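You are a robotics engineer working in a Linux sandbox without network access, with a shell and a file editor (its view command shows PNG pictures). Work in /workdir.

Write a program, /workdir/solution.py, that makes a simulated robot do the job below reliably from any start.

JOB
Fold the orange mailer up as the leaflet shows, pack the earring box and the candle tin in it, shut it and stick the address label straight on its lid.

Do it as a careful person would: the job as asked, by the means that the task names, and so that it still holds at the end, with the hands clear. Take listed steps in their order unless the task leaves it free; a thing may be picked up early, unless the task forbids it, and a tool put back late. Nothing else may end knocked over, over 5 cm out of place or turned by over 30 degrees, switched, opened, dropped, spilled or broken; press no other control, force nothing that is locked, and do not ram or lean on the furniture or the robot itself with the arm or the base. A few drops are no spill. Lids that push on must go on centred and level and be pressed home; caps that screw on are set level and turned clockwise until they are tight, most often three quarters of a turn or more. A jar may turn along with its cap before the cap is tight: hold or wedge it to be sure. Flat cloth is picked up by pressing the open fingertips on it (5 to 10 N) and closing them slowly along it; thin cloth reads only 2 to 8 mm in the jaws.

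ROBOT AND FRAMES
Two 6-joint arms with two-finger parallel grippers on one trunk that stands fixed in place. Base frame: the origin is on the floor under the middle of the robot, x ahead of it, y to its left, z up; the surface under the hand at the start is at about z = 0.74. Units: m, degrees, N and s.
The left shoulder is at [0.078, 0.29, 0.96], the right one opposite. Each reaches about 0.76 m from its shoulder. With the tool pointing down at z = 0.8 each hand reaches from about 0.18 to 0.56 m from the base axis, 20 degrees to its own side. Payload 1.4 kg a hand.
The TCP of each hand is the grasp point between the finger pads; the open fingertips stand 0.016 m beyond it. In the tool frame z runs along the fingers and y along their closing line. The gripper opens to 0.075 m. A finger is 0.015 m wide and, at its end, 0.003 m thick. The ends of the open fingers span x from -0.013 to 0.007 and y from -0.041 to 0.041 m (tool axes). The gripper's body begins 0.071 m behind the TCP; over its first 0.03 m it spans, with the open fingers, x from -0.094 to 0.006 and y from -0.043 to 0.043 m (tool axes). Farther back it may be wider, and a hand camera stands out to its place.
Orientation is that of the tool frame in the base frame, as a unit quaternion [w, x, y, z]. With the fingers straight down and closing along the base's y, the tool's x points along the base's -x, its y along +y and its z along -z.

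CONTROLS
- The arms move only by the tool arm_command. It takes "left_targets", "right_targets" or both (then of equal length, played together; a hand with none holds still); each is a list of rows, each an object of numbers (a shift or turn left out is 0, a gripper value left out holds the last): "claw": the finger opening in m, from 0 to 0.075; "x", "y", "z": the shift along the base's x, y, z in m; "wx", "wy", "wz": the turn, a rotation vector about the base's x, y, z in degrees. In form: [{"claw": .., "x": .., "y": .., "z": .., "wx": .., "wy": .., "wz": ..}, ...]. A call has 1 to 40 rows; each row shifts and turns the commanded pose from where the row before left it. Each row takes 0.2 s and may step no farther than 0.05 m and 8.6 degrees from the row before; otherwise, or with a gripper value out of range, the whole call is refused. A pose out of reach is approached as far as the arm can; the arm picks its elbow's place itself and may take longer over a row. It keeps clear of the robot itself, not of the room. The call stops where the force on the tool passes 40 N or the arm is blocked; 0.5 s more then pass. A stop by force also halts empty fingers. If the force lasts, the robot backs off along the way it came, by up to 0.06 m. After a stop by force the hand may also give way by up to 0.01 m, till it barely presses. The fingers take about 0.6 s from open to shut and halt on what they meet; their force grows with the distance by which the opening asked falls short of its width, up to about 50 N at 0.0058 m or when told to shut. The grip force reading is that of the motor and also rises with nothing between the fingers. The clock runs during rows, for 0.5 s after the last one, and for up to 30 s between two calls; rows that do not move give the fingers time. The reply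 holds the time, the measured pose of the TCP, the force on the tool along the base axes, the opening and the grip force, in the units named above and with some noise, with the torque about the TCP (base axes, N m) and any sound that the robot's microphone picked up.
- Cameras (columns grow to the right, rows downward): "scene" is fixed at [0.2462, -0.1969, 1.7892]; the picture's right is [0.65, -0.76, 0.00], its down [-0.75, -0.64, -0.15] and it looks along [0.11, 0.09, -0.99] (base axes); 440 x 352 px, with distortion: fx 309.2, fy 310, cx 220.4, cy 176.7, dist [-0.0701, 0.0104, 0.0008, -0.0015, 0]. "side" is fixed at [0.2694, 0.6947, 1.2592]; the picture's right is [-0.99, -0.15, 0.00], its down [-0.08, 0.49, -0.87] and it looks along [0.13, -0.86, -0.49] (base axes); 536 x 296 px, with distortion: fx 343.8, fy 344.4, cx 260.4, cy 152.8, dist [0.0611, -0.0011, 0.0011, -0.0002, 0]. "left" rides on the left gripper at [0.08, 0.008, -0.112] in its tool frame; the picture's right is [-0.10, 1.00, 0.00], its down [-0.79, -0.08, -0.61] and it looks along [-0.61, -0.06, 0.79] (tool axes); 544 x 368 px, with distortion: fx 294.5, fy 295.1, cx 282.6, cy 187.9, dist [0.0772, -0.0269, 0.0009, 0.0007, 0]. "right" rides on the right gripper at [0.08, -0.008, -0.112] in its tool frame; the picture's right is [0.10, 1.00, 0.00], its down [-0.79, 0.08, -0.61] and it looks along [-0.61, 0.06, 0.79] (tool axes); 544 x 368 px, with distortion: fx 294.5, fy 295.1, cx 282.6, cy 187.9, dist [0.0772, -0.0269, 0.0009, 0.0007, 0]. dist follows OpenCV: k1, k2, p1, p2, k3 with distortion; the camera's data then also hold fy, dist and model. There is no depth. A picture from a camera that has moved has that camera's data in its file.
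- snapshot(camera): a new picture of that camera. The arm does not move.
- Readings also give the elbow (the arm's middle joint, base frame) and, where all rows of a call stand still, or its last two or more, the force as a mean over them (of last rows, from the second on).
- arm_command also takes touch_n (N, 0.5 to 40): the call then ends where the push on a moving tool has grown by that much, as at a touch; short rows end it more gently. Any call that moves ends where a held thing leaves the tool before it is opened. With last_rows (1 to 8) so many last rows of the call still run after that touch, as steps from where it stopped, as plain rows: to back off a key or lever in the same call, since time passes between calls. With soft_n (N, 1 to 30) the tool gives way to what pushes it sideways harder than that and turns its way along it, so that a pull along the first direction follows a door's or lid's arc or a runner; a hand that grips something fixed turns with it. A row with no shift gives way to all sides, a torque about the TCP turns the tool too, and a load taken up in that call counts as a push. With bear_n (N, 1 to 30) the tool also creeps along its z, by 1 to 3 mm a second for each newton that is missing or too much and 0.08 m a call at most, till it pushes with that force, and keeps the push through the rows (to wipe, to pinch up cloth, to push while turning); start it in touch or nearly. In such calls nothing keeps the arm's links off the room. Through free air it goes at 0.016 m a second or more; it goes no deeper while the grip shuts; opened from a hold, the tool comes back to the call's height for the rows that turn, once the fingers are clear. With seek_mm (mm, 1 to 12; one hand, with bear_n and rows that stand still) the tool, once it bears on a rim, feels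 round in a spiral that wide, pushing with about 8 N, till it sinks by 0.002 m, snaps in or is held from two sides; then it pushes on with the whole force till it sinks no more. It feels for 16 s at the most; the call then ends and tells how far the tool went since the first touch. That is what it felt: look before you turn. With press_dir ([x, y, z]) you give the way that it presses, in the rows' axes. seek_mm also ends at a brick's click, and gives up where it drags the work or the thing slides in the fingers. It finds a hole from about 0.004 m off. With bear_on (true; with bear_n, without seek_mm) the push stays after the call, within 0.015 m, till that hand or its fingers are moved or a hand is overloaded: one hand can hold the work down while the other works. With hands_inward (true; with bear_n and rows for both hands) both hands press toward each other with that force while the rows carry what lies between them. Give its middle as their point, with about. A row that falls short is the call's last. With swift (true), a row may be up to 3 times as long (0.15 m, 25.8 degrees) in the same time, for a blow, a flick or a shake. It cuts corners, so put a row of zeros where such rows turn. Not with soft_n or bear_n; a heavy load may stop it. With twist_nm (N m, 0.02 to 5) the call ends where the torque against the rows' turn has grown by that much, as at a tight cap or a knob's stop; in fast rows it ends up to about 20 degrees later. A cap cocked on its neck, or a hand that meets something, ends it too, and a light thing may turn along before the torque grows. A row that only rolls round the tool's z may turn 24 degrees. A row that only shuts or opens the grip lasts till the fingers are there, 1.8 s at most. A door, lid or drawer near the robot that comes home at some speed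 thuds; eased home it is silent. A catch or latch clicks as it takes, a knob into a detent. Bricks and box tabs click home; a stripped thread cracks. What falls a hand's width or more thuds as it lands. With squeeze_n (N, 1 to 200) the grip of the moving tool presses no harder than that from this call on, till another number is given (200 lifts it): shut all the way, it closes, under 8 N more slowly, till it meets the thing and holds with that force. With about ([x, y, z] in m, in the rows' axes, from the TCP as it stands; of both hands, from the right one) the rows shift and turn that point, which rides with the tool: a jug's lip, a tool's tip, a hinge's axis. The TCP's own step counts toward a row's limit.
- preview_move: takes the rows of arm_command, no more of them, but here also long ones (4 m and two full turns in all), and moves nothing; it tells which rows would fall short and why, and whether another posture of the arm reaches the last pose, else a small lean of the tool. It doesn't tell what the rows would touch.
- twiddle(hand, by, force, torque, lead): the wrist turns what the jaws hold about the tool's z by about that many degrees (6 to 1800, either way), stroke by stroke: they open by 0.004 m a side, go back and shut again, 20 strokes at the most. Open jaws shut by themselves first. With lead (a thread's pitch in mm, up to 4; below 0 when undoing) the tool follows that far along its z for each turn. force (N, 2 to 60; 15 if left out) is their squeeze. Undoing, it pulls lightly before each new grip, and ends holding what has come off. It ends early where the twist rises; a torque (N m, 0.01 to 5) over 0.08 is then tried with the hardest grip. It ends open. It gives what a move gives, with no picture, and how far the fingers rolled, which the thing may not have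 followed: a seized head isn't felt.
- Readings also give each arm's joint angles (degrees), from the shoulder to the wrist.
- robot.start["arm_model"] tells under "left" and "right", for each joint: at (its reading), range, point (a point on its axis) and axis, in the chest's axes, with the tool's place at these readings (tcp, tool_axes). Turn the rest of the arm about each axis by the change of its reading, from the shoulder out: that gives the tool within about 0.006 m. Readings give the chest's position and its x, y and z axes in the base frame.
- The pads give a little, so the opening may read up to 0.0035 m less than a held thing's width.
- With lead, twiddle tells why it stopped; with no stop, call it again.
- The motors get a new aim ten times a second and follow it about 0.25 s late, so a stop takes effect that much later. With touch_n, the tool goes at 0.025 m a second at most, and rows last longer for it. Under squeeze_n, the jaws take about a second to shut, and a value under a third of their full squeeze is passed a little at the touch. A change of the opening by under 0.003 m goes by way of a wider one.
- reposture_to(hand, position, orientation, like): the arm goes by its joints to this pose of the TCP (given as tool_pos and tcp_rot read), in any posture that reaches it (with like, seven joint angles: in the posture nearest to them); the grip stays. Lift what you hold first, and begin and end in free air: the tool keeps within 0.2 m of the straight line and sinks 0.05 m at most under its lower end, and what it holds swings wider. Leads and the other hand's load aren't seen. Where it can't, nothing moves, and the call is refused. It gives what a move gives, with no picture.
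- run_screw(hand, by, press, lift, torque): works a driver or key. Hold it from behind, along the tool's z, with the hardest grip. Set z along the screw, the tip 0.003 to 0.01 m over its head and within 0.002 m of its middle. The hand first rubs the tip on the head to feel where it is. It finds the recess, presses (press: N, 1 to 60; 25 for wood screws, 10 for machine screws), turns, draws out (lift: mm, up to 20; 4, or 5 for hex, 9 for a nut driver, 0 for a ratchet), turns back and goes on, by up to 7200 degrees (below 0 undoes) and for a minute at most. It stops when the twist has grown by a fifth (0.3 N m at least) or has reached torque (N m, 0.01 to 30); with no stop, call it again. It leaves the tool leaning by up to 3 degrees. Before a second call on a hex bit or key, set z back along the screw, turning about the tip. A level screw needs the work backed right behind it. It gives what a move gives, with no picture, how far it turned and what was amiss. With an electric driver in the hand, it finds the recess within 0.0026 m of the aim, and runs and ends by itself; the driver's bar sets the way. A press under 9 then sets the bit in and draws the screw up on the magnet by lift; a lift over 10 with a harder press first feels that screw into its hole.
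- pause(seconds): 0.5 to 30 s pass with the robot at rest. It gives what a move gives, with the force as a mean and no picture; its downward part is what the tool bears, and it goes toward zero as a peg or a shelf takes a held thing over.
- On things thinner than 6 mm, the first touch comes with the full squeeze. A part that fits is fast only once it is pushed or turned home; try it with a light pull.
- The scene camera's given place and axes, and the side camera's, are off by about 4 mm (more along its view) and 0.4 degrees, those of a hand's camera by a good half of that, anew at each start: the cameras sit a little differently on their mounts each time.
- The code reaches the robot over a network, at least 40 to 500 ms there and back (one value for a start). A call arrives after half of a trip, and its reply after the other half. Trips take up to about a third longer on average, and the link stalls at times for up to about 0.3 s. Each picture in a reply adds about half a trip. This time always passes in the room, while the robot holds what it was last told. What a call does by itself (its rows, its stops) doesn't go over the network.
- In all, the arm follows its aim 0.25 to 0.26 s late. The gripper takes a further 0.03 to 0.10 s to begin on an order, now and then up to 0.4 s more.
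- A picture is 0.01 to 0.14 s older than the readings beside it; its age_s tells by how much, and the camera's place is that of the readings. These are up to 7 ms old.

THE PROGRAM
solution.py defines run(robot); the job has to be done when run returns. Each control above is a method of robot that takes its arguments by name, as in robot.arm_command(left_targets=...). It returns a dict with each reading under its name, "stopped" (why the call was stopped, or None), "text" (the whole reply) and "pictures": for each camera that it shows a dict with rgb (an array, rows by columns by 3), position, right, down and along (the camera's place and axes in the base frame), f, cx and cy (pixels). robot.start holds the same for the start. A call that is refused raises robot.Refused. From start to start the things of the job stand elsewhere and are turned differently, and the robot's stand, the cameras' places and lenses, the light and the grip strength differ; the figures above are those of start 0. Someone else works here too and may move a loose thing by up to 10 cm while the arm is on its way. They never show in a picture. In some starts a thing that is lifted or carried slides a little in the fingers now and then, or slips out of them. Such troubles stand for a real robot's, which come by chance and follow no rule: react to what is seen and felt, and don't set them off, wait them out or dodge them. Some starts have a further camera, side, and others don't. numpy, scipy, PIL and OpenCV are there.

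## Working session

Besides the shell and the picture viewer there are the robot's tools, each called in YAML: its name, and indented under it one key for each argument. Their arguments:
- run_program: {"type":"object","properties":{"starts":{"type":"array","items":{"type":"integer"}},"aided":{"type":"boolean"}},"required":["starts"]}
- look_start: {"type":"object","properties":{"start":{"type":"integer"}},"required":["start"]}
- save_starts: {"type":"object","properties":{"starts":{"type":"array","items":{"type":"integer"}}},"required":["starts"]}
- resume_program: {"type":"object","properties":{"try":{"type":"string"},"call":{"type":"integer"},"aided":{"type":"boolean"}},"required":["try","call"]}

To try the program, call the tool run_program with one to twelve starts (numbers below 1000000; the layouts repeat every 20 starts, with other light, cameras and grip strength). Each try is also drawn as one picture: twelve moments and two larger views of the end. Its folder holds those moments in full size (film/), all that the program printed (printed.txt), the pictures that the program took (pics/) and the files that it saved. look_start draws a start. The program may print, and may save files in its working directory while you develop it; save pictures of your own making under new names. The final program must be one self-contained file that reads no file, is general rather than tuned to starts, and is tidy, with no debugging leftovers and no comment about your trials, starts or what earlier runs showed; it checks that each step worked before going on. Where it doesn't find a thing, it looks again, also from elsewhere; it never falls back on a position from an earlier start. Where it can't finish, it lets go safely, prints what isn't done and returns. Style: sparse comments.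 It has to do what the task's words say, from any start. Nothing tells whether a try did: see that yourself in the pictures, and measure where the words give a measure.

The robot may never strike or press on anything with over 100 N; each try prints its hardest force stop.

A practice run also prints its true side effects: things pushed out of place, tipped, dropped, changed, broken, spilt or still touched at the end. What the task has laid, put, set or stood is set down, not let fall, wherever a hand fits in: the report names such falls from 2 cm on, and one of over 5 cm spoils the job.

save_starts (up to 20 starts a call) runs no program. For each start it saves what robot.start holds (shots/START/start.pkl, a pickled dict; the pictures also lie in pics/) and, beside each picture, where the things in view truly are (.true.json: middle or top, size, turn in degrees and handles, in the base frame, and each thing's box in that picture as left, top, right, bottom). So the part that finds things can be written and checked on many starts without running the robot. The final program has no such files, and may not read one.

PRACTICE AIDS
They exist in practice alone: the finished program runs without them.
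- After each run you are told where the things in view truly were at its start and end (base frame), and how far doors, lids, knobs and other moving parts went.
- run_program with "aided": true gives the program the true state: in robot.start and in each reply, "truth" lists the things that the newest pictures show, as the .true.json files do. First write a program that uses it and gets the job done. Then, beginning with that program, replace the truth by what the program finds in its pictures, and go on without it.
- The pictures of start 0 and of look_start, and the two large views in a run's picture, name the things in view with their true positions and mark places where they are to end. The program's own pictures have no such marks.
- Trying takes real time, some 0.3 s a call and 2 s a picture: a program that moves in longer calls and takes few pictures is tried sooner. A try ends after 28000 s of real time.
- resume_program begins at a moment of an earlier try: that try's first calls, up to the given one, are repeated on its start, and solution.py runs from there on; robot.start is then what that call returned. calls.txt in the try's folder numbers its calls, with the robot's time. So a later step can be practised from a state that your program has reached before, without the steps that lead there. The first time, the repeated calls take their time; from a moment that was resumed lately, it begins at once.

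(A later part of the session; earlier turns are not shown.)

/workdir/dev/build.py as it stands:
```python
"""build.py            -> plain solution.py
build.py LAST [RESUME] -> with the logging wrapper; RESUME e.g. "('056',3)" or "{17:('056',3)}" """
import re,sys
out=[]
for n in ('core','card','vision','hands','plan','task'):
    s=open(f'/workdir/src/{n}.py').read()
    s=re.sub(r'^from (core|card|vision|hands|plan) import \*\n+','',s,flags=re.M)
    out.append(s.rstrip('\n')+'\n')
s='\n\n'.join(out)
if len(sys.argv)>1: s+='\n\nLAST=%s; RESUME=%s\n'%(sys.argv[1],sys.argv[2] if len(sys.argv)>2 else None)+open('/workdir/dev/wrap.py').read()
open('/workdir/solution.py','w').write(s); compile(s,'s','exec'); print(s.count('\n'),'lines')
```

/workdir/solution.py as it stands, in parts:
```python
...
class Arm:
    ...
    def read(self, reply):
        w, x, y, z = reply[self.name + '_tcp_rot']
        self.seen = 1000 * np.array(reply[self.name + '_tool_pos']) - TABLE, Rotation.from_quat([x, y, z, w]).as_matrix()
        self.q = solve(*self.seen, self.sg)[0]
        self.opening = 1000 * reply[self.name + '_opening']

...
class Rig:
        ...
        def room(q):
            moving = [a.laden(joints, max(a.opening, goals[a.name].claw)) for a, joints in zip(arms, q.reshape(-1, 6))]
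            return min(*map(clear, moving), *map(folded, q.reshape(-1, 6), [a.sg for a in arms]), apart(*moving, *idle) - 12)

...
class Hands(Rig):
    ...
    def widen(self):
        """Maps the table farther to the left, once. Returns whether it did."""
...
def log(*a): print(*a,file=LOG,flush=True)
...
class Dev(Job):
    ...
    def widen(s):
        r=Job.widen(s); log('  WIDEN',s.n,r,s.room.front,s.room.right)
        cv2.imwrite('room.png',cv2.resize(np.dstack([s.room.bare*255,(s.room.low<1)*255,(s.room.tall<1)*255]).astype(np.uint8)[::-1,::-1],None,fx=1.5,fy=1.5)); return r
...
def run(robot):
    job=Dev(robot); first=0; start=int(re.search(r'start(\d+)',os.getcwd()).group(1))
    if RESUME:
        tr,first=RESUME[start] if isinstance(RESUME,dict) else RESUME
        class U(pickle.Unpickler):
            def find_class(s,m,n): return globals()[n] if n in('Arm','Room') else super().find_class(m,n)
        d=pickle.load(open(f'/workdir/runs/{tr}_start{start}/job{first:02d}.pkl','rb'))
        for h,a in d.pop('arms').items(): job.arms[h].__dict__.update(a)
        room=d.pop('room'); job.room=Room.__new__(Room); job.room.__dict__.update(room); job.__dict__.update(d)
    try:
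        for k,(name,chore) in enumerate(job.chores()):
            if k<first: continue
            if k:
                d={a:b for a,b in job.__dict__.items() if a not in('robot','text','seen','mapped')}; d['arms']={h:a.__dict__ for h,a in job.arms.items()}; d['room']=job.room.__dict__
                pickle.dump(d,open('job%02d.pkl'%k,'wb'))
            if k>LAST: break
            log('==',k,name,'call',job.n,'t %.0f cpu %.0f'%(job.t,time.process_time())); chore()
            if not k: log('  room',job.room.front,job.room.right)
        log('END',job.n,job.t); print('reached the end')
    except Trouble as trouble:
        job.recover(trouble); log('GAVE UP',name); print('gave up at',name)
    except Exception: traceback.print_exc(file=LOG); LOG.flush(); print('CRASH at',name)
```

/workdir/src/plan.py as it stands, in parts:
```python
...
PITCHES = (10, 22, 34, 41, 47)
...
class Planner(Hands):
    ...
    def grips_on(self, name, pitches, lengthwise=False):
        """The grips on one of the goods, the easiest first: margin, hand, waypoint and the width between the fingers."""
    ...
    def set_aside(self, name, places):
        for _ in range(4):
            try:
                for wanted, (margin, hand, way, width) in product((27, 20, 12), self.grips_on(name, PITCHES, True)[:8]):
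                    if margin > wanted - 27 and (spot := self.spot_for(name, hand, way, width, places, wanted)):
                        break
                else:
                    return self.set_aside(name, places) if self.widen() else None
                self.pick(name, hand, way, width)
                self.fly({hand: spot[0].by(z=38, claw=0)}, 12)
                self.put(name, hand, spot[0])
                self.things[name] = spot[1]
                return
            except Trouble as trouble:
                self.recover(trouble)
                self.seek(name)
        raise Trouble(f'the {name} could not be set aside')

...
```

run_program:
  starts: [1071]
  aided: true

```text
start 1071: the program ran to its end; ended at 395 s after 227 calls; force stops 0; side effects: none; picture: runs/109_start1071/film.png
truly, at the start (base frame, m): orange mailer middle [0.372, 0.114, 0.741], turned -136.0 degrees; earring box middle [0.343, 0.383, 0.748], turned 75.0 degrees; orange mailer inside top [0.375, 0.111, 0.743], turned -136.0 degrees; candle tin middle [0.485, 0.355, 0.748], turned 147.0 degrees; address label middle [0.455, -0.201, 0.815], turned -94.0 degrees; orange mailer right inner wall middle [0.244, -0.008, 0.741], turned to -0.0 degrees (shut 90.0, open 0.0); orange mailer right wall top middle [0.267, 0.014, 0.741], turned to -0.0 degrees (shut 90.0, open 0.0); orange mailer right outer wall middle [0.291, 0.036, 0.741], turned to -0.0 degrees (shut 90.0, open 0.0); orange mailer right back ear middle [0.353, -0.014, 0.741], turned to 0.0 degrees (shut 90.0, open 0.0); orange mailer right front ear middle [0.243, 0.1, 0.741], turned to -0.0 degrees (shut 90.0, open 0.0); orange mailer right lid wing middle [0.415, -0.066, 0.741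], turned to 0.0 degrees (shut 90.0, open 0.0); orange mailer left front ear middle [0.392, 0.242, 0.741], turned to -0.0 degrees (shut 90.0, open 0.0); orange mailer back wall middle [0.428, 0.055, 0.741], turned to -0.0 degrees (shut 90.0, open 0.0); orange mailer front wall middle [0.317, 0.172, 0.741], turned to 0.0 degrees (shut 90.0, open 0.0); orange mailer lid middle [0.482, -0.002, 0.741], turned to -0.0 degrees (shut 90.0, open 0.0); orange mailer left wall top middle [0.477, 0.214, 0.741], turned to -0.0 degrees (shut 90.0, open 0.0)
truly, at the end (base frame, m): orange mailer middle [0.373, 0.141, 0.742], turned -82.0 degrees; earring box middle [0.413, 0.473, 0.748], turned 26.0 degrees; orange mailer inside top [0.377, 0.142, 0.743], turned -82.0 degrees; candle tin middle [0.612, 0.332, 0.748], turned 131.0 degrees; address label middle [0.455, -0.201, 0.815], turned -94.0 degrees; orange mailer right front ear middle [0.339, 0.057, 0.777], turned to 93.0 degrees (shut 90.0, open 0.0); orange mailer left front ear middle [0.294, 0.233, 0.765], turned to 0.0 degrees (shut 90.0, open 0.0); orange mailer left lid wing middle [0.446, 0.246, 0.844], turned to 0.2 degrees (shut 90.0, open 0.0); orange mailer front wall middle [0.308, 0.132, 0.766], turned to 60.3 degrees (shut 90.0, open 0.0); orange mailer left outer wall middle [0.357, 0.253, 0.742], turned to 0.3 degrees (shut 90.0, open 0.0); orange mailer right back ear middle [0.425, 0.067, 0.776], turned to 87.4 degrees (shut 90.0, open 0.0); orange mailer lid middle [0.459, 0.153, 0.843], turned to 5.9 degrees (shut 90.0, open 0.0); orange mailer right lid wing middle [0.472, 0.061, 0.844], turned to 0.4 degrees (shut 90.0, open 0.0); orange mailer left back ear middle [0.42, 0.251, 0.767], turned to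 0.1 degrees (shut 90.0, open 0.0); orange mailer left wall top middle [0.353, 0.285, 0.742], turned to -0.1 degrees (shut 90.0, open 0.0); orange mailer right outer wall middle [0.389, 0.03, 0.742], turned to -0.0 degrees (shut 90.0, open 0.0)
truly, parts that move: orange mailer right inner wall turns from 90 (shut) to 0 (open) degrees: -0 at the start, -0 to -0 on the way, 0 at the end; orange mailer right wall top turns from 90 (shut) to 0 (open) degrees: -0 at the start, -0 to -0 on the way, 0 at the end; orange mailer right outer wall turns from 90 (shut) to 0 (open) degrees: -0 at the start, -0.3 to 0.6 on the way, -0 at the end; orange mailer right back ear turns from 90 (shut) to 0 (open) degrees: 0 at the start, -1 to 152.7 on the way, 87.4 at the end; orange mailer right front ear turns from 90 (shut) to 0 (open) degrees: -0 at the start, -0 to 161.6 on the way, 93 at the end; orange mailer right lid wing turns from 90 (shut) to 0 (open) degrees: 0 at the start, 0 to 0.4 on the way, 0.4 at the end; orange mailer left front ear turns from 90 (shut) to 0 (open) degrees: -0 at the start, -0 to -0 on the way, 0 at the end; orange mailer back wall turns from 90 (shut) to 0 (open) degrees: -0 at the start, -0 to 138.4 on the way, 67.5 at the end
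reached the end
```

```bash
cd /workdir; grep -E "^==|AT|SHOVE|TROUBLE|WIDEN|SEEK|  ! " runs/109_start1071/log.txt | cut -c1-150 | tail -14; ls runs/109_start1071/room.png; cat v/mock_109.txt | cut -d'|' -f1 > v/a.txt; sort -n v/mock_096.txt | cut -d'|' -f1 > v/b.txt; diff v/a.txt v/b.txt | grep '^<'; wc -l v/a.txt; grep -c "bad 0" v/mock_109.txt
```

```text
  SEEK 52 candle tin (484 353 -3) (485 355 8 147 0)
  SEEK 52 address label (453 -205 -94) (455 -201 75 -94 0)
== 1 raising the back wall call 52 t 70 cpu 7
  SHOVE 82 (372 111 -137) (380 200 -160)
  SHOVE 95 (373 184 -156) (380 200 -160)
  AT 107 (378 194 -158) s -1 leeway 28
== 2 creasing the back wall call 126 t 188 cpu 14
  AT 126 (378 194 -158) s -1 leeway 29
== 3 the front wall call 140 t 238 cpu 16
  AT 140 (378 194 -159) s -1 leeway 30
== 4 the right ears call 156 t 270 cpu 18
  SHOVE 172 (379 195 -158) (360 140 -80)
  SHOVE 187 (373 157 -103) (360 140 -80)
  AT 202 (368 140 -81) s 1 leeway 25
< 2 front 264 s25 25 25 s24 s25 sp30 26 30 30 26 p26 p16 30 s30 s18 18 29  V1 (48, -1, 0)>(48, 0)  
< 6 front 207 pps28 30 30 s25 s24 s26 23 30 30 25 p25 ps30 30 s30 s19 19 30  V1 (48, 1, -8)>(48, -8)  
< 7 front 219 pps30 30 30 s24 24 15 26 30 30 30 p30 p21 29 25 s19 19 30  V1 (48, 1, 0)>(48, 0)  
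< 12 front 216 s29 30 30 ps24 24 28 26 30 30 30 p30 p21 29 25 s16 16 17  V1 (48, -1, -32)>(48, -32)  
< 16 front 168 ss16 16 16 s19 s24 s11 s30 30 30 28 p28 ps30 30 s30 s18 18 20  V1 (48, -1, -16)>(48, -16)  
16 v/a.txt
16ls: cannot access 'runs/109_start1071/room.png': No such file or directory
```

```bash
cd /workdir; python - <<'E'
def sub(f,a,b):
    s=open(f).read(); assert s.count(a)==1,(f,a,s.count(a)); open(f,'w').write(s.replace(a,b))
sub('src/plan.py',"""                for wanted, (margin, hand, way, width) in product((27, 20, 12), self.grips_on(name, PITCHES, True)[:8]):
""","""                margins = (27,) if self.mapped else (27, 20, 12)
                for wanted, (margin, hand, way, width) in product(margins, self.grips_on(name, PITCHES, True)[:8]):
""")
E
python dev/build.py 0; python - <<'E'
s=open('/workdir/solution.py').read()
s=s.replace("if not k: log('  room',job.room.front,job.room.right)","""if not k:
                log('  room',job.room.front,job.room.right); r=job.room
                cv2.imwrite('room0.png',cv2.resize(np.dstack([r.bare*255,(r.low<1)*255,(r.tall<1)*255]).astype(np.uint8)[::-1,::-1],None,fx=1.5,fy=1.5)); job.widen()""")
open('/workdir/solution.py','w').write(s)
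E
tail -3 v/mock_109.txt
```

```text
2529 lines
14 front 258 s30 30 30 s24 23 s30 25 30 30 28 p28 p29 30 24 s18 18 29  V1 (48, -1, 0)>(48, 0)  | t 795 calls 319 pics 108 cpu 19 bad 0
15 front 210 s30 30 30 s25 s25 s13 s30 30 30 p27 p27 ps30 30 s30 11 11 25  V1 (48, -1, -8)>(48, -8)  | t 870 calls 359 pics 121 cpu 27 bad 0
16 front 168 ss16 16 16 s19 s24 s11 s30 30 30 28 p28 ps30 30 s30 s18 18 20  V1 (48, -1, -16)>(48, -16)  | t 885 calls 364 pics 129 cpu 33 bad 0
```

run_program:
  starts: [1071,1052]
  aided: true

```text
start 1071: the program ran to its end; ended at 80 s after 58 calls; force stops 0; side effects: none; picture: runs/110_start1071/film.png
truly, at the start (base frame, m): orange mailer middle [0.372, 0.114, 0.741], turned -136.0 degrees; earring box middle [0.343, 0.383, 0.748], turned 75.0 degrees; orange mailer inside top [0.375, 0.111, 0.743], turned -136.0 degrees; candle tin middle [0.485, 0.355, 0.748], turned 147.0 degrees; address label middle [0.455, -0.201, 0.815], turned -94.0 degrees; orange mailer right inner wall middle [0.244, -0.008, 0.741], turned to -0.0 degrees (shut 90.0, open 0.0); orange mailer right wall top middle [0.267, 0.014, 0.741], turned to -0.0 degrees (shut 90.0, open 0.0); orange mailer right outer wall middle [0.291, 0.036, 0.741], turned to -0.0 degrees (shut 90.0, open 0.0); orange mailer right back ear middle [0.353, -0.014, 0.741], turned to 0.0 degrees (shut 90.0, open 0.0); orange mailer right front ear middle [0.243, 0.1, 0.741], turned to -0.0 degrees (shut 90.0, open 0.0); orange mailer right lid wing middle [0.415, -0.066, 0.741], turned to 0.0 degrees (shut 90.0, open 0.0); orange mailer left front ear middle [0.392, 0.242, 0.741], turned to -0.0 degrees (shut 90.0, open 0.0); orange mailer back wall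 middle [0.428, 0.055, 0.741], turned to -0.0 degrees (shut 90.0, open 0.0); orange mailer front wall middle [0.317, 0.172, 0.741], turned to 0.0 degrees (shut 90.0, open 0.0); orange mailer lid middle [0.482, -0.002, 0.741], turned to -0.0 degrees (shut 90.0, open 0.0); orange mailer left wall top middle [0.477, 0.214, 0.741], turned to -0.0 degrees (shut 90.0, open 0.0)
truly, at the end (base frame, m): orange mailer middle [0.372, 0.114, 0.741], turned -136.0 degrees; earring box middle [0.343, 0.383, 0.748], turned 75.0 degrees; orange mailer inside top [0.375, 0.111, 0.743], turned -136.0 degrees; candle tin middle [0.485, 0.355, 0.748], turned 147.0 degrees; address label middle [0.455, -0.201, 0.815], turned -94.0 degrees; chimney middle [0.309, 0.555, 0.76], turned -90.0 degrees; roof bat middle [0.367, 0.575, 0.775], turned -90.0 degrees; label feeder middle [0.5, -0.204, 0.777], turned -94.0 degrees; grooved corner post middle [0.425, 0.549, 0.782], turned -90.0 degrees; chimney middle [0.309, 0.605, 0.76], turned -90.0 degrees; grooved corner post middle [0.425, 0.593, 0.782], turned -90.0 degrees; post holder middle [0.367, 0.615, 0.747], turned -90.0 degrees; dead tree middle [0.367, 0.66, 0.778], turned -90.0 degrees; grooved corner post middle [0.425, 0.637, 0.782], turned -90.0 degrees; orange mailer left front ear middle [0.392, 0.242, 0.741], turned to -0.0 degrees (shut 90.0, open 0.0); orange mailer right lid wing middle [0.415, -0.066, 0.741], turned to 0.0 degrees (shut 90.0, open 0.0)
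truly, parts that move: orange mailer right inner wall turns from 90 (shut) to 0 (open) degrees: -0 at the start, -0 to -0 on the way, -0 at the end; orange mailer right wall top turns from 90 (shut) to 0 (open) degrees: -0 at the start, -0 to -0 on the way, -0 at the end; orange mailer right outer wall turns from 90 (shut) to 0 (open) degrees: -0 at the start, -0 to -0 on the way, -0 at the end; orange mailer right back ear turns from 90 (shut) to 0 (open) degrees: 0 at the start, 0 to 0 on the way, 0 at the end; orange mailer right front ear turns from 90 (shut) to 0 (open) degrees: -0 at the start, -0 to -0 on the way, -0 at the end; orange mailer right lid wing turns from 90 (shut) to 0 (open) degrees: 0 at the start, 0 to 0 on the way, 0 at the end; orange mailer left front ear turns from 90 (shut) to 0 (open) degrees: -0 at the start, -0 to -0 on the way, -0 at the end; orange mailer back wall turns from 90 (shut) to 0 (open) degrees: -0 at the start, -0 to -0 on the way, -0 at the end
reached the end

start 1052: the program ran to its end; ended at 74 s after 58 calls; force stops 0; side effects: none; picture: runs/110_start1052/film.png
truly, at the start (base frame, m): orange mailer middle [0.407, -0.006, 0.741], turned -42.0 degrees; earring box middle [0.275, 0.22, 0.748], turned 23.0 degrees; orange mailer inside top [0.41, -0.003, 0.743], turned -42.0 degrees; candle tin middle [0.358, 0.33, 0.748], turned 79.0 degrees; address label middle [0.485, -0.417, 0.815], turned -69.0 degrees; orange mailer front wall middle [0.353, -0.066, 0.741], turned to 0.0 degrees (shut 90.0, open 0.0); orange mailer left inner wall middle [0.276, 0.112, 0.741], turned to -0.0 degrees (shut 90.0, open 0.0); orange mailer left wall top middle [0.299, 0.091, 0.741], turned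 to -0.0 degrees (shut 90.0, open 0.0); orange mailer right front ear middle [0.43, -0.133, 0.741], turned to -0.0 degrees (shut 90.0, open 0.0); orange mailer left back ear middle [0.384, 0.121, 0.741], turned to 0.0 degrees (shut 90.0, open 0.0); orange mailer left front ear middle [0.278, 0.003, 0.741], turned to -0.0 degrees (shut 90.0, open 0.0); orange mailer left outer wall middle [0.323, 0.069, 0.741], turned to -0.0 degrees (shut 90.0, open 0.0); orange mailer left lid wing middle [0.445, 0.175, 0.741], turned to 0.0 degrees (shut 90.0, open 0.0); orange mailer right outer wall middle [0.491, -0.081, 0.741], turned to -0.0 degrees (shut 90.0, open 0.0); orange mailer back wall middle [0.461, 0.054, 0.741], turned to -0.0 degrees (shut 90.0, open 0.0); orange mailer right wall top middle [0.515, -0.103, 0.741], turned to -0.0 degrees (shut 90.0, open 0.0)
truly, at the end (base frame, m): orange mailer middle [0.407, -0.006, 0.741], turned -42.0 degrees; earring box middle [0.275, 0.22, 0.748], turned 23.0 degrees; orange mailer inside top [0.41, -0.003, 0.743], turned -42.0 degrees; candle tin middle [0.358, 0.33, 0.748], turned 79.0 degrees; address label middle [0.485, -0.417, 0.815], turned -69.0 degrees; chimney middle [0.359, 0.455, 0.76], turned -90.0 degrees; chimney middle [0.359, 0.505, 0.76], turned -90.0 degrees; roof bat middle [0.417, 0.475, 0.775], turned -90.0 degrees; gravestone middle [0.359, 0.57, 0.766], turned -90.0 degrees; dead tree middle [0.417, 0.56, 0.778], turned -90.0 degrees; post holder middle [0.417, 0.515, 0.747], turned -90.0 degrees; grooved corner post middle [0.475, 0.449, 0.782], turned -90.0 degrees; grooved corner post middle [0.475, 0.493, 0.782], turned -90.0 degrees; label feeder middle [0.527, -0.401, 0.777], turned -69.0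 degrees; grooved corner post middle [0.475, 0.537, 0.782], turned -90.0 degrees; grooved corner post middle [0.475, 0.581, 0.782], turned -90.0 degrees
truly, parts that move: orange mailer front wall turns from 90 (shut) to 0 (open) degrees: 0 at the start, 0 to 0 on the way, 0 at the end; orange mailer left inner wall turns from 90 (shut) to 0 (open) degrees: -0 at the start, -0 to -0 on the way, -0 at the end; orange mailer left wall top turns from 90 (shut) to 0 (open) degrees: -0 at the start, -0 to -0 on the way, -0 at the end; orange mailer right front ear turns from 90 (shut) to 0 (open) degrees: -0 at the start, -0 to -0 on the way, -0 at the end; orange mailer left back ear turns from 90 (shut) to 0 (open) degrees: 0 at the start, 0 to 0 on the way, 0 at the end; orange mailer left front ear turns from 90 (shut) to 0 (open) degrees: -0 at the start, -0 to -0 on the way, -0 at the end; orange mailer left outer wall turns from 90 (shut) to 0 (open) degrees: -0 at the start, -0 to -0 on the way, -0 at the end; orange mailer left lid wing turns from 90 (shut) to 0 (open) degrees: 0 at the start, 0 to 0 on the way, 0 at the end
reached the end
```

```bash
cd /workdir; grep -h -E "room|WIDEN|TROUBLE|END|Error" runs/110_start10*/log.txt; python - <<'E'
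import cv2,numpy as np
im=np.vstack([np.hstack([cv2.imread(f'/workdir/runs/110_start{n}/{f}.png') for f in('room0','room')]) for n in(1071,1052)])
cv2.imwrite('/workdir/v/room.png',cv2.resize(im,None,fx=.7,fy=.7))
E
```

```text
  room 213.0 -525.0
  WIDEN 58 True 213.0 -525.0
END 58 73.8
  room 180.0 -429.0
  WIDEN 58 True 180.0 -429.0
END 58 79.3
```

View /workdir/v/room.png

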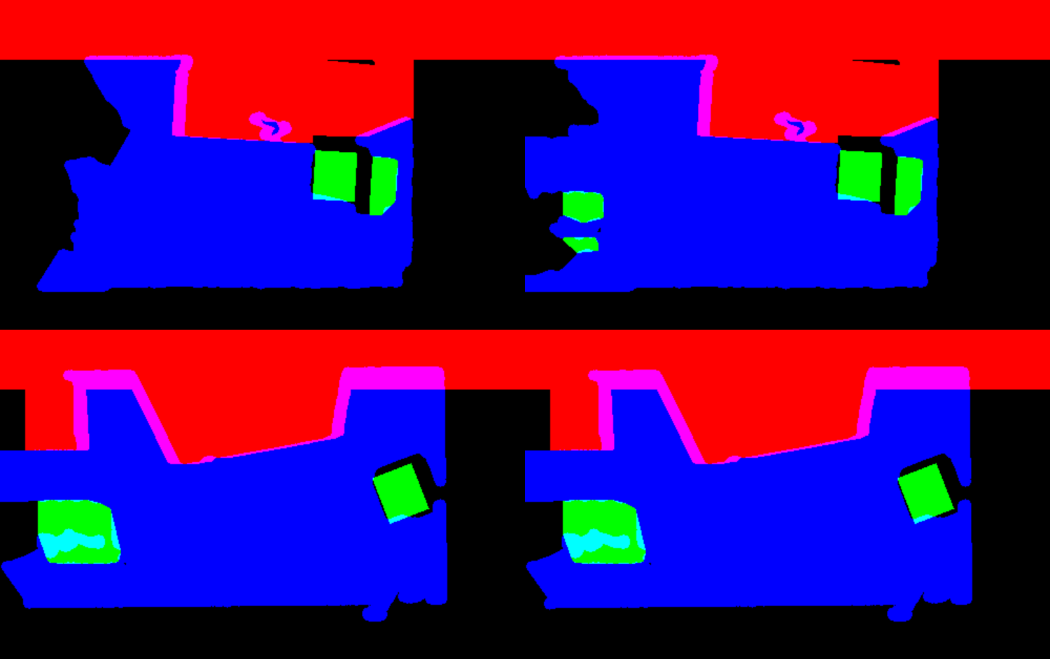

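```bash
cd /workdir; grep -c "bad 0" v/mock_109.txt; grep -c FAIL v/mock_109.txt; wc -l < v/mock_109.txt; pgrep -f mock.py | wc -l; (for n in 11 12; do echo $n; done) | OMP_NUM_THREADS=1 xargs -P 2 -n 1 python dev/mock.py 2>&1; python dev/build.py; grep -c "class Dev" solution.py; diff keep/solution_107.py solution.py
```

```text
19
0
19
0
12 front 216 s29 30 30 ps24 24 28 26 30 30 30 p30 p21 29 25 s16 16 17  V1 (48, -1, -32)>(48, -32)  | t 800 calls 322 pics 105 cpu 17 bad 0
11 front 180 ps24 25 25 pss25 22 s11 s30 20 30 30 p30 ps26 s28 s24 20 20 22  V1 (48, -1, -16)>(48, -16)  | t 913 calls 378 pics 123 cpu 26 bad 0
2423 lines
0
1059c1059
<         self.room = self.scene = self.tape = self.doubt = self.alarm = None
---
>         self.room = self.mapped = self.scene = self.tape = self.doubt = self.alarm = None
1371a1372,1382
>         self.mapped = fixed, others, self.state, dict(self.things)
> 
>     def widen(self):
>         """Maps the table farther to the left, once. Returns whether it did."""
>         if not self.mapped:
>             return False
>         (fixed, others, state, things), self.mapped = self.mapped, None
>         for spot in (540, 500, 0), (330, 500, 0):
>             others += [self.view(h) for h in self.watch((330, 420), left=(spot, (0.3, 0.3, -1)))]
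>         self.room = Room(fixed, others, state, things)
>         return True
1685c1696,1697
<         cells, gaps = cells[gaps >= 52], gaps[gaps >= 52]
---
>         free = (gaps >= 52) & (cells[:, 1] * SIDE[hand] > -60)
>         cells, gaps = cells[free], gaps[free]
1697c1709,1710
<                 for wanted, (margin, hand, way, width) in product((27, 20, 12), self.grips_on(name, PITCHES, True)[:8]):
---
>                 margins = (27,) if self.mapped else (27, 20, 12)
>                 for wanted, (margin, hand, way, width) in product(margins, self.grips_on(name, PITCHES, True)[:8]):
1701c1714
<                     return
---
>                     return self.set_aside(name, places) if self.widen() else None
```

```bash
cd /workdir; cp solution.py keep/solution_111.py; rm -rf keep/src_111; cp -r src keep/src_111
```

```text
(no output)
```

run_program:
  starts: [1091,1092,1040,1041,1042,1043,1044,1045,1046,1047]

```text
start 1091: the program ran to its end; ended at 1144 s after 666 calls; force stops 0; side effects: none; picture: runs/111_start1091/film.png
truly, at the start (base frame, m): orange mailer middle [0.372, 0.114, 0.741], turned -136.0 degrees; earring box middle [0.343, 0.383, 0.748], turned 75.0 degrees; orange mailer inside top [0.375, 0.111, 0.743], turned -136.0 degrees; candle tin middle [0.485, 0.355, 0.748], turned 147.0 degrees; address label middle [0.455, -0.201, 0.815], turned -94.0 degrees; orange mailer right inner wall middle [0.244, -0.008, 0.741], turned to -0.0 degrees (shut 90.0, open 0.0); orange mailer right wall top middle [0.267, 0.014, 0.741], turned to -0.0 degrees (shut 90.0, open 0.0); orange mailer right back ear middle [0.353, -0.014, 0.741], turned to 0.0 degrees (shut 90.0, open 0.0); orange mailer right outer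 wall middle [0.291, 0.036, 0.741], turned to -0.0 degrees (shut 90.0, open 0.0); orange mailer right lid wing middle [0.415, -0.066, 0.741], turned to 0.0 degrees (shut 90.0, open 0.0); orange mailer right front ear middle [0.243, 0.1, 0.741], turned to -0.0 degrees (shut 90.0, open 0.0); orange mailer front wall middle [0.317, 0.172, 0.741], turned to 0.0 degrees (shut 90.0, open 0.0); orange mailer left front ear middle [0.392, 0.242, 0.741], turned to -0.0 degrees (shut 90.0, open 0.0); orange mailer back wall middle [0.428, 0.055, 0.741], turned to -0.0 degrees (shut 90.0, open 0.0); orange mailer lid middle [0.482, -0.002, 0.741], turned to -0.0 degrees (shut 90.0, open 0.0); orange mailer left outer wall middle [0.454, 0.192, 0.741], turned to -0.0 degrees (shut 90.0, open 0.0)
truly, at the end (base frame, m): orange mailer middle [0.409, 0.022, 0.741], turned -73.0 degrees; earring box middle [0.416, -0.008, 0.751], turned 19.0 degrees; orange mailer inside top [0.413, 0.023, 0.743], turned -73.0 degrees; candle tin middle [0.392, 0.049, 0.751], turned 138.0 degrees; address label middle [0.421, 0.012, 0.799], turned -74.0 degrees; orange mailer left wall top middle [0.386, 0.099, 0.799], turned to 92.5 degrees (shut 90.0, open 0.0); orange mailer left front ear middle [0.358, 0.091, 0.77], turned to 89.4 degrees (shut 90.0, open 0.0); orange mailer left outer wall middle [0.385, 0.102, 0.771], turned to 89.5 degrees (shut 90.0, open 0.0); orange mailer left inner wall middle [0.387, 0.096, 0.771], turned to 86.8 degrees (shut 90.0, open 0.0); orange mailer left lid wing middle [0.39, 0.089, 0.776], turned to 98.5 degrees (shut 90.0, open 0.0); orange mailer left back ear middle [0.413, 0.107, 0.769], turned to 89.5 degrees (shut 90.0, open 0.0); orange mailer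 right front ear middle [0.403, -0.063, 0.77], turned to 89.4 degrees (shut 90.0, open 0.0); orange mailer right wall top middle [0.432, -0.055, 0.799], turned to 94.2 degrees (shut 90.0, open 0.0); orange mailer front wall middle [0.359, 0.007, 0.77], turned to 88.8 degrees (shut 90.0, open 0.0); orange mailer tuck flap middle [0.362, 0.008, 0.769], turned to 88.2 degrees (shut 90.0, open 0.0); orange mailer lid middle [0.409, 0.022, 0.797], turned to 91.3 degrees (shut 90.0, open 0.0)
truly, parts that move: orange mailer right inner wall turns from 90 (shut) to 0 (open) degrees: -0 at the start, -0 to 112.3 on the way, 85.1 at the end; orange mailer right wall top turns from 90 (shut) to 0 (open) degrees: -0 at the start, -0.1 to 94.6 on the way, 94.2 at the end; orange mailer right back ear turns from 90 (shut) to 0 (open) degrees: 0 at the start, -0.9 to 152.4 on the way, 89.5 at the end; orange mailer right outer wall turns from 90 (shut) to 0 (open) degrees: -0 at the start, -0.3 to 90.4 on the way, 89.5 at the end; orange mailer right lid wing turns from 90 (shut) to 0 (open) degrees: 0 at the start, 0 to 172 on the way, 103.1 at the end; orange mailer right front ear turns from 90 (shut) to 0 (open) degrees: -0 at the start, -0 to 162.2 on the way, 89.4 at the end; orange mailer front wall turns from 90 (shut) to 0 (open) degrees: 0 at the start, 0 to 105.7 on the way, 88.8 at the end; orange mailer left front ear turns from 90 (shut) to 0 (open) degrees: -0 at the start, -0 to 161.8 on the way, 89.4 at the end
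Done.

start 1092: the program ran to its end; ended at 1251 s after 647 calls; force stops 0; side effects: none; picture: runs/111_start1092/film.png
truly, at the start (base frame, m): orange mailer middle [0.407, -0.006, 0.741], turned -42.0 degrees; earring box middle [0.275, 0.22, 0.748], turned 23.0 degrees; orange mailer inside top [0.41, -0.003, 0.743], turned -42.0 degrees; candle tin middle [0.358, 0.33, 0.748], turned 79.0 degrees; address label middle [0.485, -0.417, 0.815], turned -69.0 degrees; orange mailer left wall top middle [0.299, 0.091, 0.741], turned to -0.0 degrees (shut 90.0, open 0.0); orange mailer left inner wall middle [0.276, 0.112, 0.741], turned to -0.0 degrees (shut 90.0, open 0.0); orange mailer front wall middle [0.353, -0.066, 0.741], turned to 0.0 degrees (shut 90.0, open 0.0); orange mailer left outer wall middle [0.323, 0.069, 0.741], turned to -0.0 degrees (shut 90.0, open 0.0); orange mailer left back ear middle [0.384, 0.121, 0.741], turned to 0.0 degrees (shut 90.0, open 0.0); orange mailer left front ear middle [0.278, 0.004, 0.741], turned to -0.0 degrees (shut 90.0, open 0.0); orange mailer right front ear middle [0.43, -0.133, 0.741], turned to -0.0 degrees (shut 90.0, open 0.0); orange mailer left lid wing middle [0.445, 0.175, 0.741], turned to 0.0 degrees (shut 90.0, open 0.0); orange mailer back wall middle [0.461, 0.054, 0.741], turned to -0.0 degrees (shut 90.0, open 0.0); orange mailer right outer wall middle [0.491, -0.081, 0.741], turned to -0.0 degrees (shut 90.0, open 0.0); orange mailer lid middle [0.514, 0.112, 0.741], turned to -0.0 degrees (shut 90.0, open 0.0)
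truly, at the end (base frame, m): orange mailer middle [0.413, -0.005, 0.741], turned -62.0 degrees; earring box middle [0.424, -0.038, 0.751], turned 29.0 degrees; orange mailer inside top [0.416, -0.003, 0.743], turned -62.0 degrees; candle tin middle [0.398, 0.013, 0.751], turned 28.0 degrees; address label middle [0.418, -0.012, 0.799], turned -61.0 degrees; orange mailer left wall top middle [0.375, 0.065, 0.799], turned to 92.8 degrees (shut 90.0, open 0.0); orange mailer left front ear middle [0.349, 0.051, 0.77], turned to 89.4 degrees (shut 90.0, open 0.0); orange mailer left outer wall middle [0.373, 0.068, 0.771], turned to 89.5 degrees (shut 90.0, open 0.0); orange mailer left inner wall middle [0.377, 0.062, 0.771], turned to 86.5 degrees (shut 90.0, open 0.0); orange mailer left lid wing middle [0.381, 0.057, 0.776], turned to 95.5 degrees (shut 90.0, open 0.0); orange mailer left back ear middle [0.4, 0.079, 0.769], turned to 89.5 degrees (shut 90.0, open 0.0); orange mailer front wall middle [0.367, -0.03, 0.77], turned to 88.7 degrees (shut 90.0, open 0.0); orange mailer tuck flap middle [0.37, -0.029, 0.769], turned to 88.2 degrees (shut 90.0, open 0.0); orange mailer right front ear middle [0.425, -0.09, 0.77], turned to 89.4 degrees (shut 90.0, open 0.0); chimney middle [0.359, 0.455, 0.76], turned -90.0 degrees; orange mailer right wall top middle [0.451, -0.076, 0.799], turned to 92.7 degrees (shut 90.0, open 0.0)
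truly, parts that move: orange mailer left wall top turns from 90 (shut) to 0 (open) degrees: -0 at the start, -0 to 98.3 on the way, 92.8 at the end; orange mailer left inner wall turns from 90 (shut) to 0 (open) degrees: -0 at the start, -0 to 103.4 on the way, 86.5 at the end; orange mailer front wall turns from 90 (shut) to 0 (open) degrees: 0 at the start, 0 to 105.5 on the way, 88.7 at the end; orange mailer left outer wall turns from 90 (shut) to 0 (open) degrees: -0 at the start, -0.3 to 90.4 on the way, 89.5 at the end; orange mailer left back ear turns from 90 (shut) to 0 (open) degrees: 0 at the start, -0.6 to 156.6 on the way, 89.5 at the end; orange mailer left front ear turns from 90 (shut) to 0 (open) degrees: -0 at the start, -0 to 163.3 on the way, 89.4 at the end; orange mailer right front ear turns from 90 (shut) to 0 (open) degrees: -0 at the start, -0 to 163.1 on the way, 89.4 at the end; orange mailer left lid wing turns from 90 (shut) to 0 (open) degrees: 0 at the start, -1.1 to 161.5 on the way, 95.5 at the end
the earring box is not between the fingers
Done.

start 1040: the program ran to its end; ended at 1221 s after 696 calls; force stops 0; side effects: none; picture: runs/111_start1040/film.png
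truly, at the start (base frame, m): orange mailer middle [0.478, -0.007, 0.741], turned -167.0 degrees; earring box middle [0.396, 0.225, 0.748], turned 75.0 degrees; orange mailer inside top [0.479, -0.011, 0.743], turned -167.0 degrees; candle tin middle [0.5, 0.194, 0.748], turned -84.0 degrees; address label middle [0.456, -0.447, 0.815], turned -67.0 degrees; orange mailer right lid wing middle [0.425, -0.184, 0.741], turned to 0.0 degrees (shut 90.0, open 0.0); orange mailer right back ear middle [0.397, -0.108, 0.741], turned to 0.0 degrees (shut 90.0, open 0.0); orange mailer right inner wall middle [0.307, -0.048, 0.742], turned to 0.0 degrees (shut 90.0, open 0.0); orange mailer right wall top middle [0.337, -0.041, 0.742], turned to 0.0 degrees (shut 90.0, open 0.0); orange mailer right outer wall middle [0.369, -0.033, 0.742], turned to 0.0 degrees (shut 90.0, open 0.0); orange mailer lid middle [0.516, -0.162, 0.741], turned to -0.0 degrees (shut 90.0, open 0.0); orange mailer back wall middle [0.497, -0.086, 0.741], turned to -0.0 degrees (shut 90.0, open 0.0); orange mailer right front ear middle [0.36, 0.046, 0.741], turned to -0.0 degrees (shut 90.0, open 0.0); orange mailer tuck flap middle [0.533, -0.235, 0.741], turned to 0.0 degrees (shut 90.0, open 0.0); orange mailer front wall middle [0.46, 0.071, 0.741], turned to 0.0 degrees (shut 90.0, open 0.0); label feeder middle [0.498, -0.43, 0.777], turned -67.0 degrees
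truly, at the end (base frame, m): orange mailer middle [0.427, 0.002, 0.741], turned -61.0 degrees; earring box middle [0.435, -0.028, 0.751], turned 28.0 degrees; orange mailer inside top [0.43, 0.004, 0.743], turned -61.0 degrees; candle tin middle [0.406, 0.019, 0.751], turned -86.0 degrees; address label middle [0.432, -0.009, 0.799], turned -60.0 degrees; orange mailer left wall top middle [0.388, 0.072, 0.799], turned to 92.1 degrees (shut 90.0, open 0.0); orange mailer left front ear middle [0.362, 0.057, 0.769], turned to 89.4 degrees (shut 90.0, open 0.0); chimney middle [0.359, 0.405, 0.76], turned -90.0 degrees; orange mailer left outer wall middle [0.386, 0.075, 0.771], turned to 89.5 degrees (shut 90.0, open 0.0); orange mailer left inner wall middle [0.39, 0.068, 0.771], turned to 87.2 degrees (shut 90.0, open 0.0); orange mailer left lid wing middle [0.394, 0.062, 0.776], turned to 98.8 degrees (shut 90.0, open 0.0); orange mailer left back ear middle [0.413, 0.085, 0.769], turned to 89.5 degrees (shut 90.0, open 0.0); orange mailer front wall middle [0.382, -0.024, 0.77], turned to 89.2 degrees (shut 90.0, open 0.0); chimney middle [0.359, 0.455, 0.76], turned -90.0 degrees; orange mailer tuck flap middle [0.384, -0.022, 0.769], turned to 88.0 degrees (shut 90.0, open 0.0); roof bat middle [0.417, 0.425, 0.775], turned -90.0 degrees
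truly, parts that move: orange mailer right lid wing turns from 90 (shut) to 0 (open) degrees: 0 at the start, 0 to 172 on the way, 103 at the end; orange mailer right back ear turns from 90 (shut) to 0 (open) degrees: 0 at the start, -1.1 to 150.8 on the way, 89.5 at the end; orange mailer right inner wall turns from 90 (shut) to 0 (open) degrees: 0 at the start, 0 to 109.4 on the way, 86.2 at the end; orange mailer right wall top turns from 90 (shut) to 0 (open) degrees: 0 at the start, 0 to 94.4 on the way, 93 at the end; orange mailer right outer wall turns from 90 (shut) to 0 (open) degrees: 0 at the start, -0.2 to 90.4 on the way, 89.5 at the end; orange mailer lid turns from 90 (shut) to 0 (open) degrees: -0 at the start, -10.6 to 96.9 on the way, 91.5 at the end; orange mailer back wall turns from 90 (shut) to 0 (open) degrees: -0 at the start, -0 to 138 on the way, 91.1 at the end; orange mailer right front ear turns from 90 (shut) to 0 (open) degrees: -0 at the start, -0 to 162.7 on the way, 89.4 at the end
Done.

start 1041: the program ran to its end; ended at 1180 s after 658 calls; force stops 0; side effects: none; picture: runs/111_start1041/film.png
truly, at the start (base frame, m): orange mailer middle [0.514, 0.015, 0.741], turned 38.0 degrees; earring box middle [0.492, 0.439, 0.748], turned -172.0 degrees; orange mailer inside top [0.512, 0.019, 0.743], turned 38.0 degrees; candle tin middle [0.51, 0.315, 0.748], turned 132.0 degrees; address label middle [0.574, -0.257, 0.815], turned -78.0 degrees; orange mailer tuck flap middle [0.371, 0.201, 0.741], turned to -0.0 degrees (shut 90.0, open 0.0); orange mailer lid middle [0.417, 0.142, 0.741], turned to -0.0 degrees (shut 90.0, open 0.0); orange mailer left lid wing middle [0.343, 0.085, 0.741],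 turned to 0.0 degrees (shut 90.0, open 0.0); orange mailer right lid wing middle [0.491, 0.199, 0.741], turned to 0.0 degrees (shut 90.0, open 0.0); orange mailer left inner wall middle [0.375, -0.092, 0.741], turned to -0.0 degrees (shut 90.0, open 0.0); orange mailer left wall top middle [0.4, -0.073, 0.741], turned to -0.0 degrees (shut 90.0, open 0.0); orange mailer back wall middle [0.465, 0.079, 0.741], turned to -0.0 degrees (shut 90.0, open 0.0); orange mailer left back ear middle [0.385, 0.016, 0.741], turned to 0.0 degrees (shut 90.0, open 0.0); orange mailer left outer wall middle [0.425, -0.053, 0.741], turned to -0.0 degrees (shut 90.0, open 0.0); orange mailer right back ear middle [0.547, 0.14, 0.741], turned to 0.0 degrees (shut 90.0, open 0.0); orange mailer left front ear middle [0.482, -0.11, 0.741], turned to -0.0 degrees (shut 90.0, open 0.0)
truly, at the end (base frame, m): orange mailer middle [0.449, 0.021, 0.741], turned -80.0 degrees; earring box middle [0.45, -0.01, 0.751], turned -170.0 degrees; orange mailer inside top [0.453, 0.021, 0.743], turned -80.0 degrees; candle tin middle [0.435, 0.049, 0.751], turned 146.0 degrees; address label middle [0.455, 0.014, 0.799], turned -80.0 degrees; orange mailer left front ear middle [0.406, 0.095, 0.77], turned to 89.4 degrees (shut 90.0, open 0.0); orange mailer left wall top middle [0.435, 0.1, 0.799], turned to 90.5 degrees (shut 90.0, open 0.0); orange mailer left outer wall middle [0.435, 0.103, 0.771], turned to 89.5 degrees (shut 90.0, open 0.0); orange mailer left inner wall middle [0.436, 0.096, 0.771], turned to 88.8 degrees (shut 90.0, open 0.0); orange mailer left lid wing middle [0.438, 0.09, 0.776], turned to 96.5 degrees (shut 90.0, open 0.0); orange mailer right front ear middle [0.433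, -0.063, 0.77], turned to 89.4 degrees (shut 90.0, open 0.0); orange mailer front wall middle [0.397, 0.012, 0.77], turned to 88.7 degrees (shut 90.0, open 0.0); orange mailer tuck flap middle [0.4, 0.013, 0.769], turned to 88.2 degrees (shut 90.0, open 0.0); orange mailer left back ear middle [0.463, 0.104, 0.769], turned to 89.5 degrees (shut 90.0, open 0.0); orange mailer right wall top middle [0.462, -0.058, 0.799], turned to 92.6 degrees (shut 90.0, open 0.0); orange mailer lid middle [0.449, 0.021, 0.797], turned to 91.3 degrees (shut 90.0, open 0.0)
truly, parts that move: orange mailer tuck flap turns from 90 (shut) to 0 (open) degrees: -0 at the start, -0.4 to 118.1 on the way, 88.2 at the end; orange mailer lid turns from 90 (shut) to 0 (open) degrees: -0 at the start, -9.6 to 94.3 on the way, 91.3 at the end; orange mailer left lid wing turns from 90 (shut) to 0 (open) degrees: 0 at the start, 0 to 162.2 on the way, 96.5 at the end; orange mailer right lid wing turns from 90 (shut) to 0 (open) degrees: 0 at the start, 0 to 172 on the way, 103.1 at the end; orange mailer left inner wall turns from 90 (shut) to 0 (open) degrees: -0 at the start, -0 to 109.4 on the way, 88.8 at the end; orange mailer left wall top turns from 90 (shut) to 0 (open) degrees: -0 at the start, -0.1 to 93.3 on the way, 90.5 at the end; orange mailer back wall turns from 90 (shut) to 0 (open) degrees: -0 at the start, -0 to 137.7 on the way, 91.3 at the end; orange mailer left back ear turns from 90 (shut) to 0 (open) degrees: 0 at the start, -1.2 to 147.5 on the way, 89.5 at the end
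Done.

start 1042: the program ran to its end; ended at 1348 s after 638 calls; force stops 0; side effects: none; picture: runs/111_start1042/film.png
truly, at the start (base frame, m): orange mailer middle [0.384, 0.085, 0.741], turned -102.0 degrees; earring box middle [0.327, 0.313, 0.748], turned -176.0 degrees; orange mailer inside top [0.388, 0.084, 0.743], turned -102.0 degrees; candle tin middle [0.391, 0.391, 0.748], turned 168.0 degrees; address label middle [0.556, -0.298, 0.815], turned -92.0 degrees; orange mailer right front ear middle [0.285, 0.001, 0.741], turned to -0.0 degrees (shut 90.0, open 0.0); orange mailer left front ear middle [0.329, 0.201, 0.741], turned to -0.0 degrees (shut 90.0, open 0.0); orange mailer right outer wall middle [0.36, -0.025, 0.741], turned to -0.0 degrees (shut 90.0, open 0.0); orange mailer right wall top middle [0.353, -0.057, 0.741], turned to -0.0 degrees (shut 90.0, open 0.0); orange mailer left outer wall middle [0.408, 0.195, 0.741], turned to -0.0 degrees (shut 90.0, open 0.0); orange mailer left wall top middle [0.415, 0.226, 0.741], turned to -0.0 degrees (shut 90.0, open 0.0); orange mailer right inner wall middle [0.347, -0.088, 0.741], turned to -0.0 degrees (shut 90.0, open 0.0); orange mailer left inner wall middle [0.422, 0.257, 0.741], turned to -0.0 degrees (shut 90.0, open 0.0); orange mailer front wall middle [0.306, 0.102, 0.741], turned to 0.0 degrees (shut 90.0, open 0.0); orange mailer left back ear middle [0.483, 0.168, 0.741], turned to 0.0 degrees (shut 90.0, open 0.0); orange mailer right back ear middle [0.44, -0.032, 0.741], turned to 0.0 degrees (shut 90.0, open 0.0)
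truly, at the end (base frame, m): orange mailer middle [0.396, 0.027, 0.741], turned -60.0 degrees; earring box middle [0.408, -0.001, 0.751], turned -150.0 degrees; orange mailer inside top [0.399, 0.029, 0.743], turned -60.0 degrees; candle tin middle [0.38, 0.049, 0.751], turned -178.0 degrees; address label middle [0.401, 0.016, 0.799], turned -60.0 degrees; orange mailer left wall top middle [0.356, 0.096, 0.799], turned to 91.7 degrees (shut 90.0, open 0.0); orange mailer left front ear middle [0.33, 0.081, 0.77], turned to 89.4 degrees (shut 90.0, open 0.0); orange mailer left outer wall middle [0.354, 0.099, 0.771], turned to 89.5 degrees (shut 90.0, open 0.0); orange mailer left inner wall middle [0.358, 0.093, 0.771], turned to 87.6 degrees (shut 90.0, open 0.0); orange mailer left lid wing middle [0.362, 0.086, 0.776], turned to 99.6 degrees (shut 90.0, open 0.0); orange mailer left back ear middle [0.38, 0.11, 0.769], turned to 89.5 degrees (shut 90.0, open 0.0); orange mailer front wall middle [0.351, 0.001, 0.77], turned to 88.9 degrees (shut 90.0, open 0.0); orange mailer tuck flap middle [0.353, 0.002, 0.769], turned to 88.2 degrees (shut 90.0, open 0.0); orange mailer right front ear middle [0.41, -0.057, 0.77], turned to 89.4 degrees (shut 90.0, open 0.0); orange mailer lid middle [0.396, 0.027, 0.797], turned to 91.3 degrees (shut 90.0, open 0.0); orange mailer right wall top middle [0.436, -0.043, 0.799], turned to 92.4 degrees (shut 90.0, open 0.0)
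truly, parts that move: orange mailer right front ear turns from 90 (shut) to 0 (open) degrees: -0 at the start, -0 to 161.9 on the way, 89.4 at the end; orange mailer left front ear turns from 90 (shut) to 0 (open) degrees: -0 at the start, -0 to 162.6 on the way, 89.4 at the end; orange mailer right outer wall turns from 90 (shut) to 0 (open) degrees: -0 at the start, -0.2 to 90.4 on the way, 89.5 at the end; orange mailer right wall top turns from 90 (shut) to 0 (open) degrees: -0 at the start, -0 to 94.7 on the way, 92.4 at the end; orange mailer left outer wall turns from 90 (shut) to 0 (open) degrees: -0 at the start, -0.2 to 90.5 on the way, 89.5 at the end; orange mailer left wall top turns from 90 (shut) to 0 (open) degrees: -0 at the start, -0 to 97.9 on the way, 91.7 at the end; orange mailer right inner wall turns from 90 (shut) to 0 (open) degrees: -0 at the start, -0 to 109.6 on the way, 86.9 at the end; orange mailer left inner wall turns from 90 (shut) to 0 (open) degrees: -0 at the start, -0 to 109.7 on the way, 87.6 at the end
Done.

start 1043: the program ran to its end; ended at 1199 s after 665 calls; force stops 0; side effects: none; picture: runs/111_start1043/film.png
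truly, at the start (base frame, m): orange mailer middle [0.395, -0.127, 0.741], turned 54.0 degrees; earring box middle [0.526, 0.298, 0.748], turned 3.0 degrees; orange mailer inside top [0.392, -0.125, 0.743], turned 54.0 degrees; candle tin middle [0.352, 0.142, 0.748], turned -50.0 degrees; address label middle [0.501, -0.37, 0.815], turned -57.0 degrees; orange mailer right lid wing middle [0.321, 0.042, 0.741], turned to 0.0 degrees (shut 90.0, open 0.0); orange mailer left outer wall middle [0.328, -0.218, 0.741], turned to -0.0 degrees (shut 90.0, open 0.0); orange mailer left wall top middle [0.309, -0.244, 0.741], turned to -0.0 degrees (shut 90.0, open 0.0); orange mailer left back ear middle [0.271, -0.163, 0.741], turned to 0.0 degrees (shut 90.0, open 0.0); orange mailer left inner wall middle [0.291, -0.269, 0.741], turned to 0.0 degrees (shut 90.0, open 0.0); orange mailer left front ear middle [0.398, -0.257, 0.741], turned to -0.0 degrees (shut 90.0, open 0.0); orange mailer right back ear middle [0.392, 0.002, 0.741], turned to 0.0 degrees (shut 90.0, open 0.0); orange mailer tuck flap middle [0.206, 0.012, 0.741], turned to -0.0 degrees (shut 90.0, open 0.0); orange mailer lid middle [0.267, -0.033, 0.741], turned to -0.0 degrees (shut 90.0, open 0.0); orange mailer back wall middle [0.33, -0.08, 0.741], turned to -0.0 degrees (shut 90.0, open 0.0); orange mailer front wall middle [0.46, -0.175, 0.741], turned to 0.0 degrees (shut 90.0, open 0.0)
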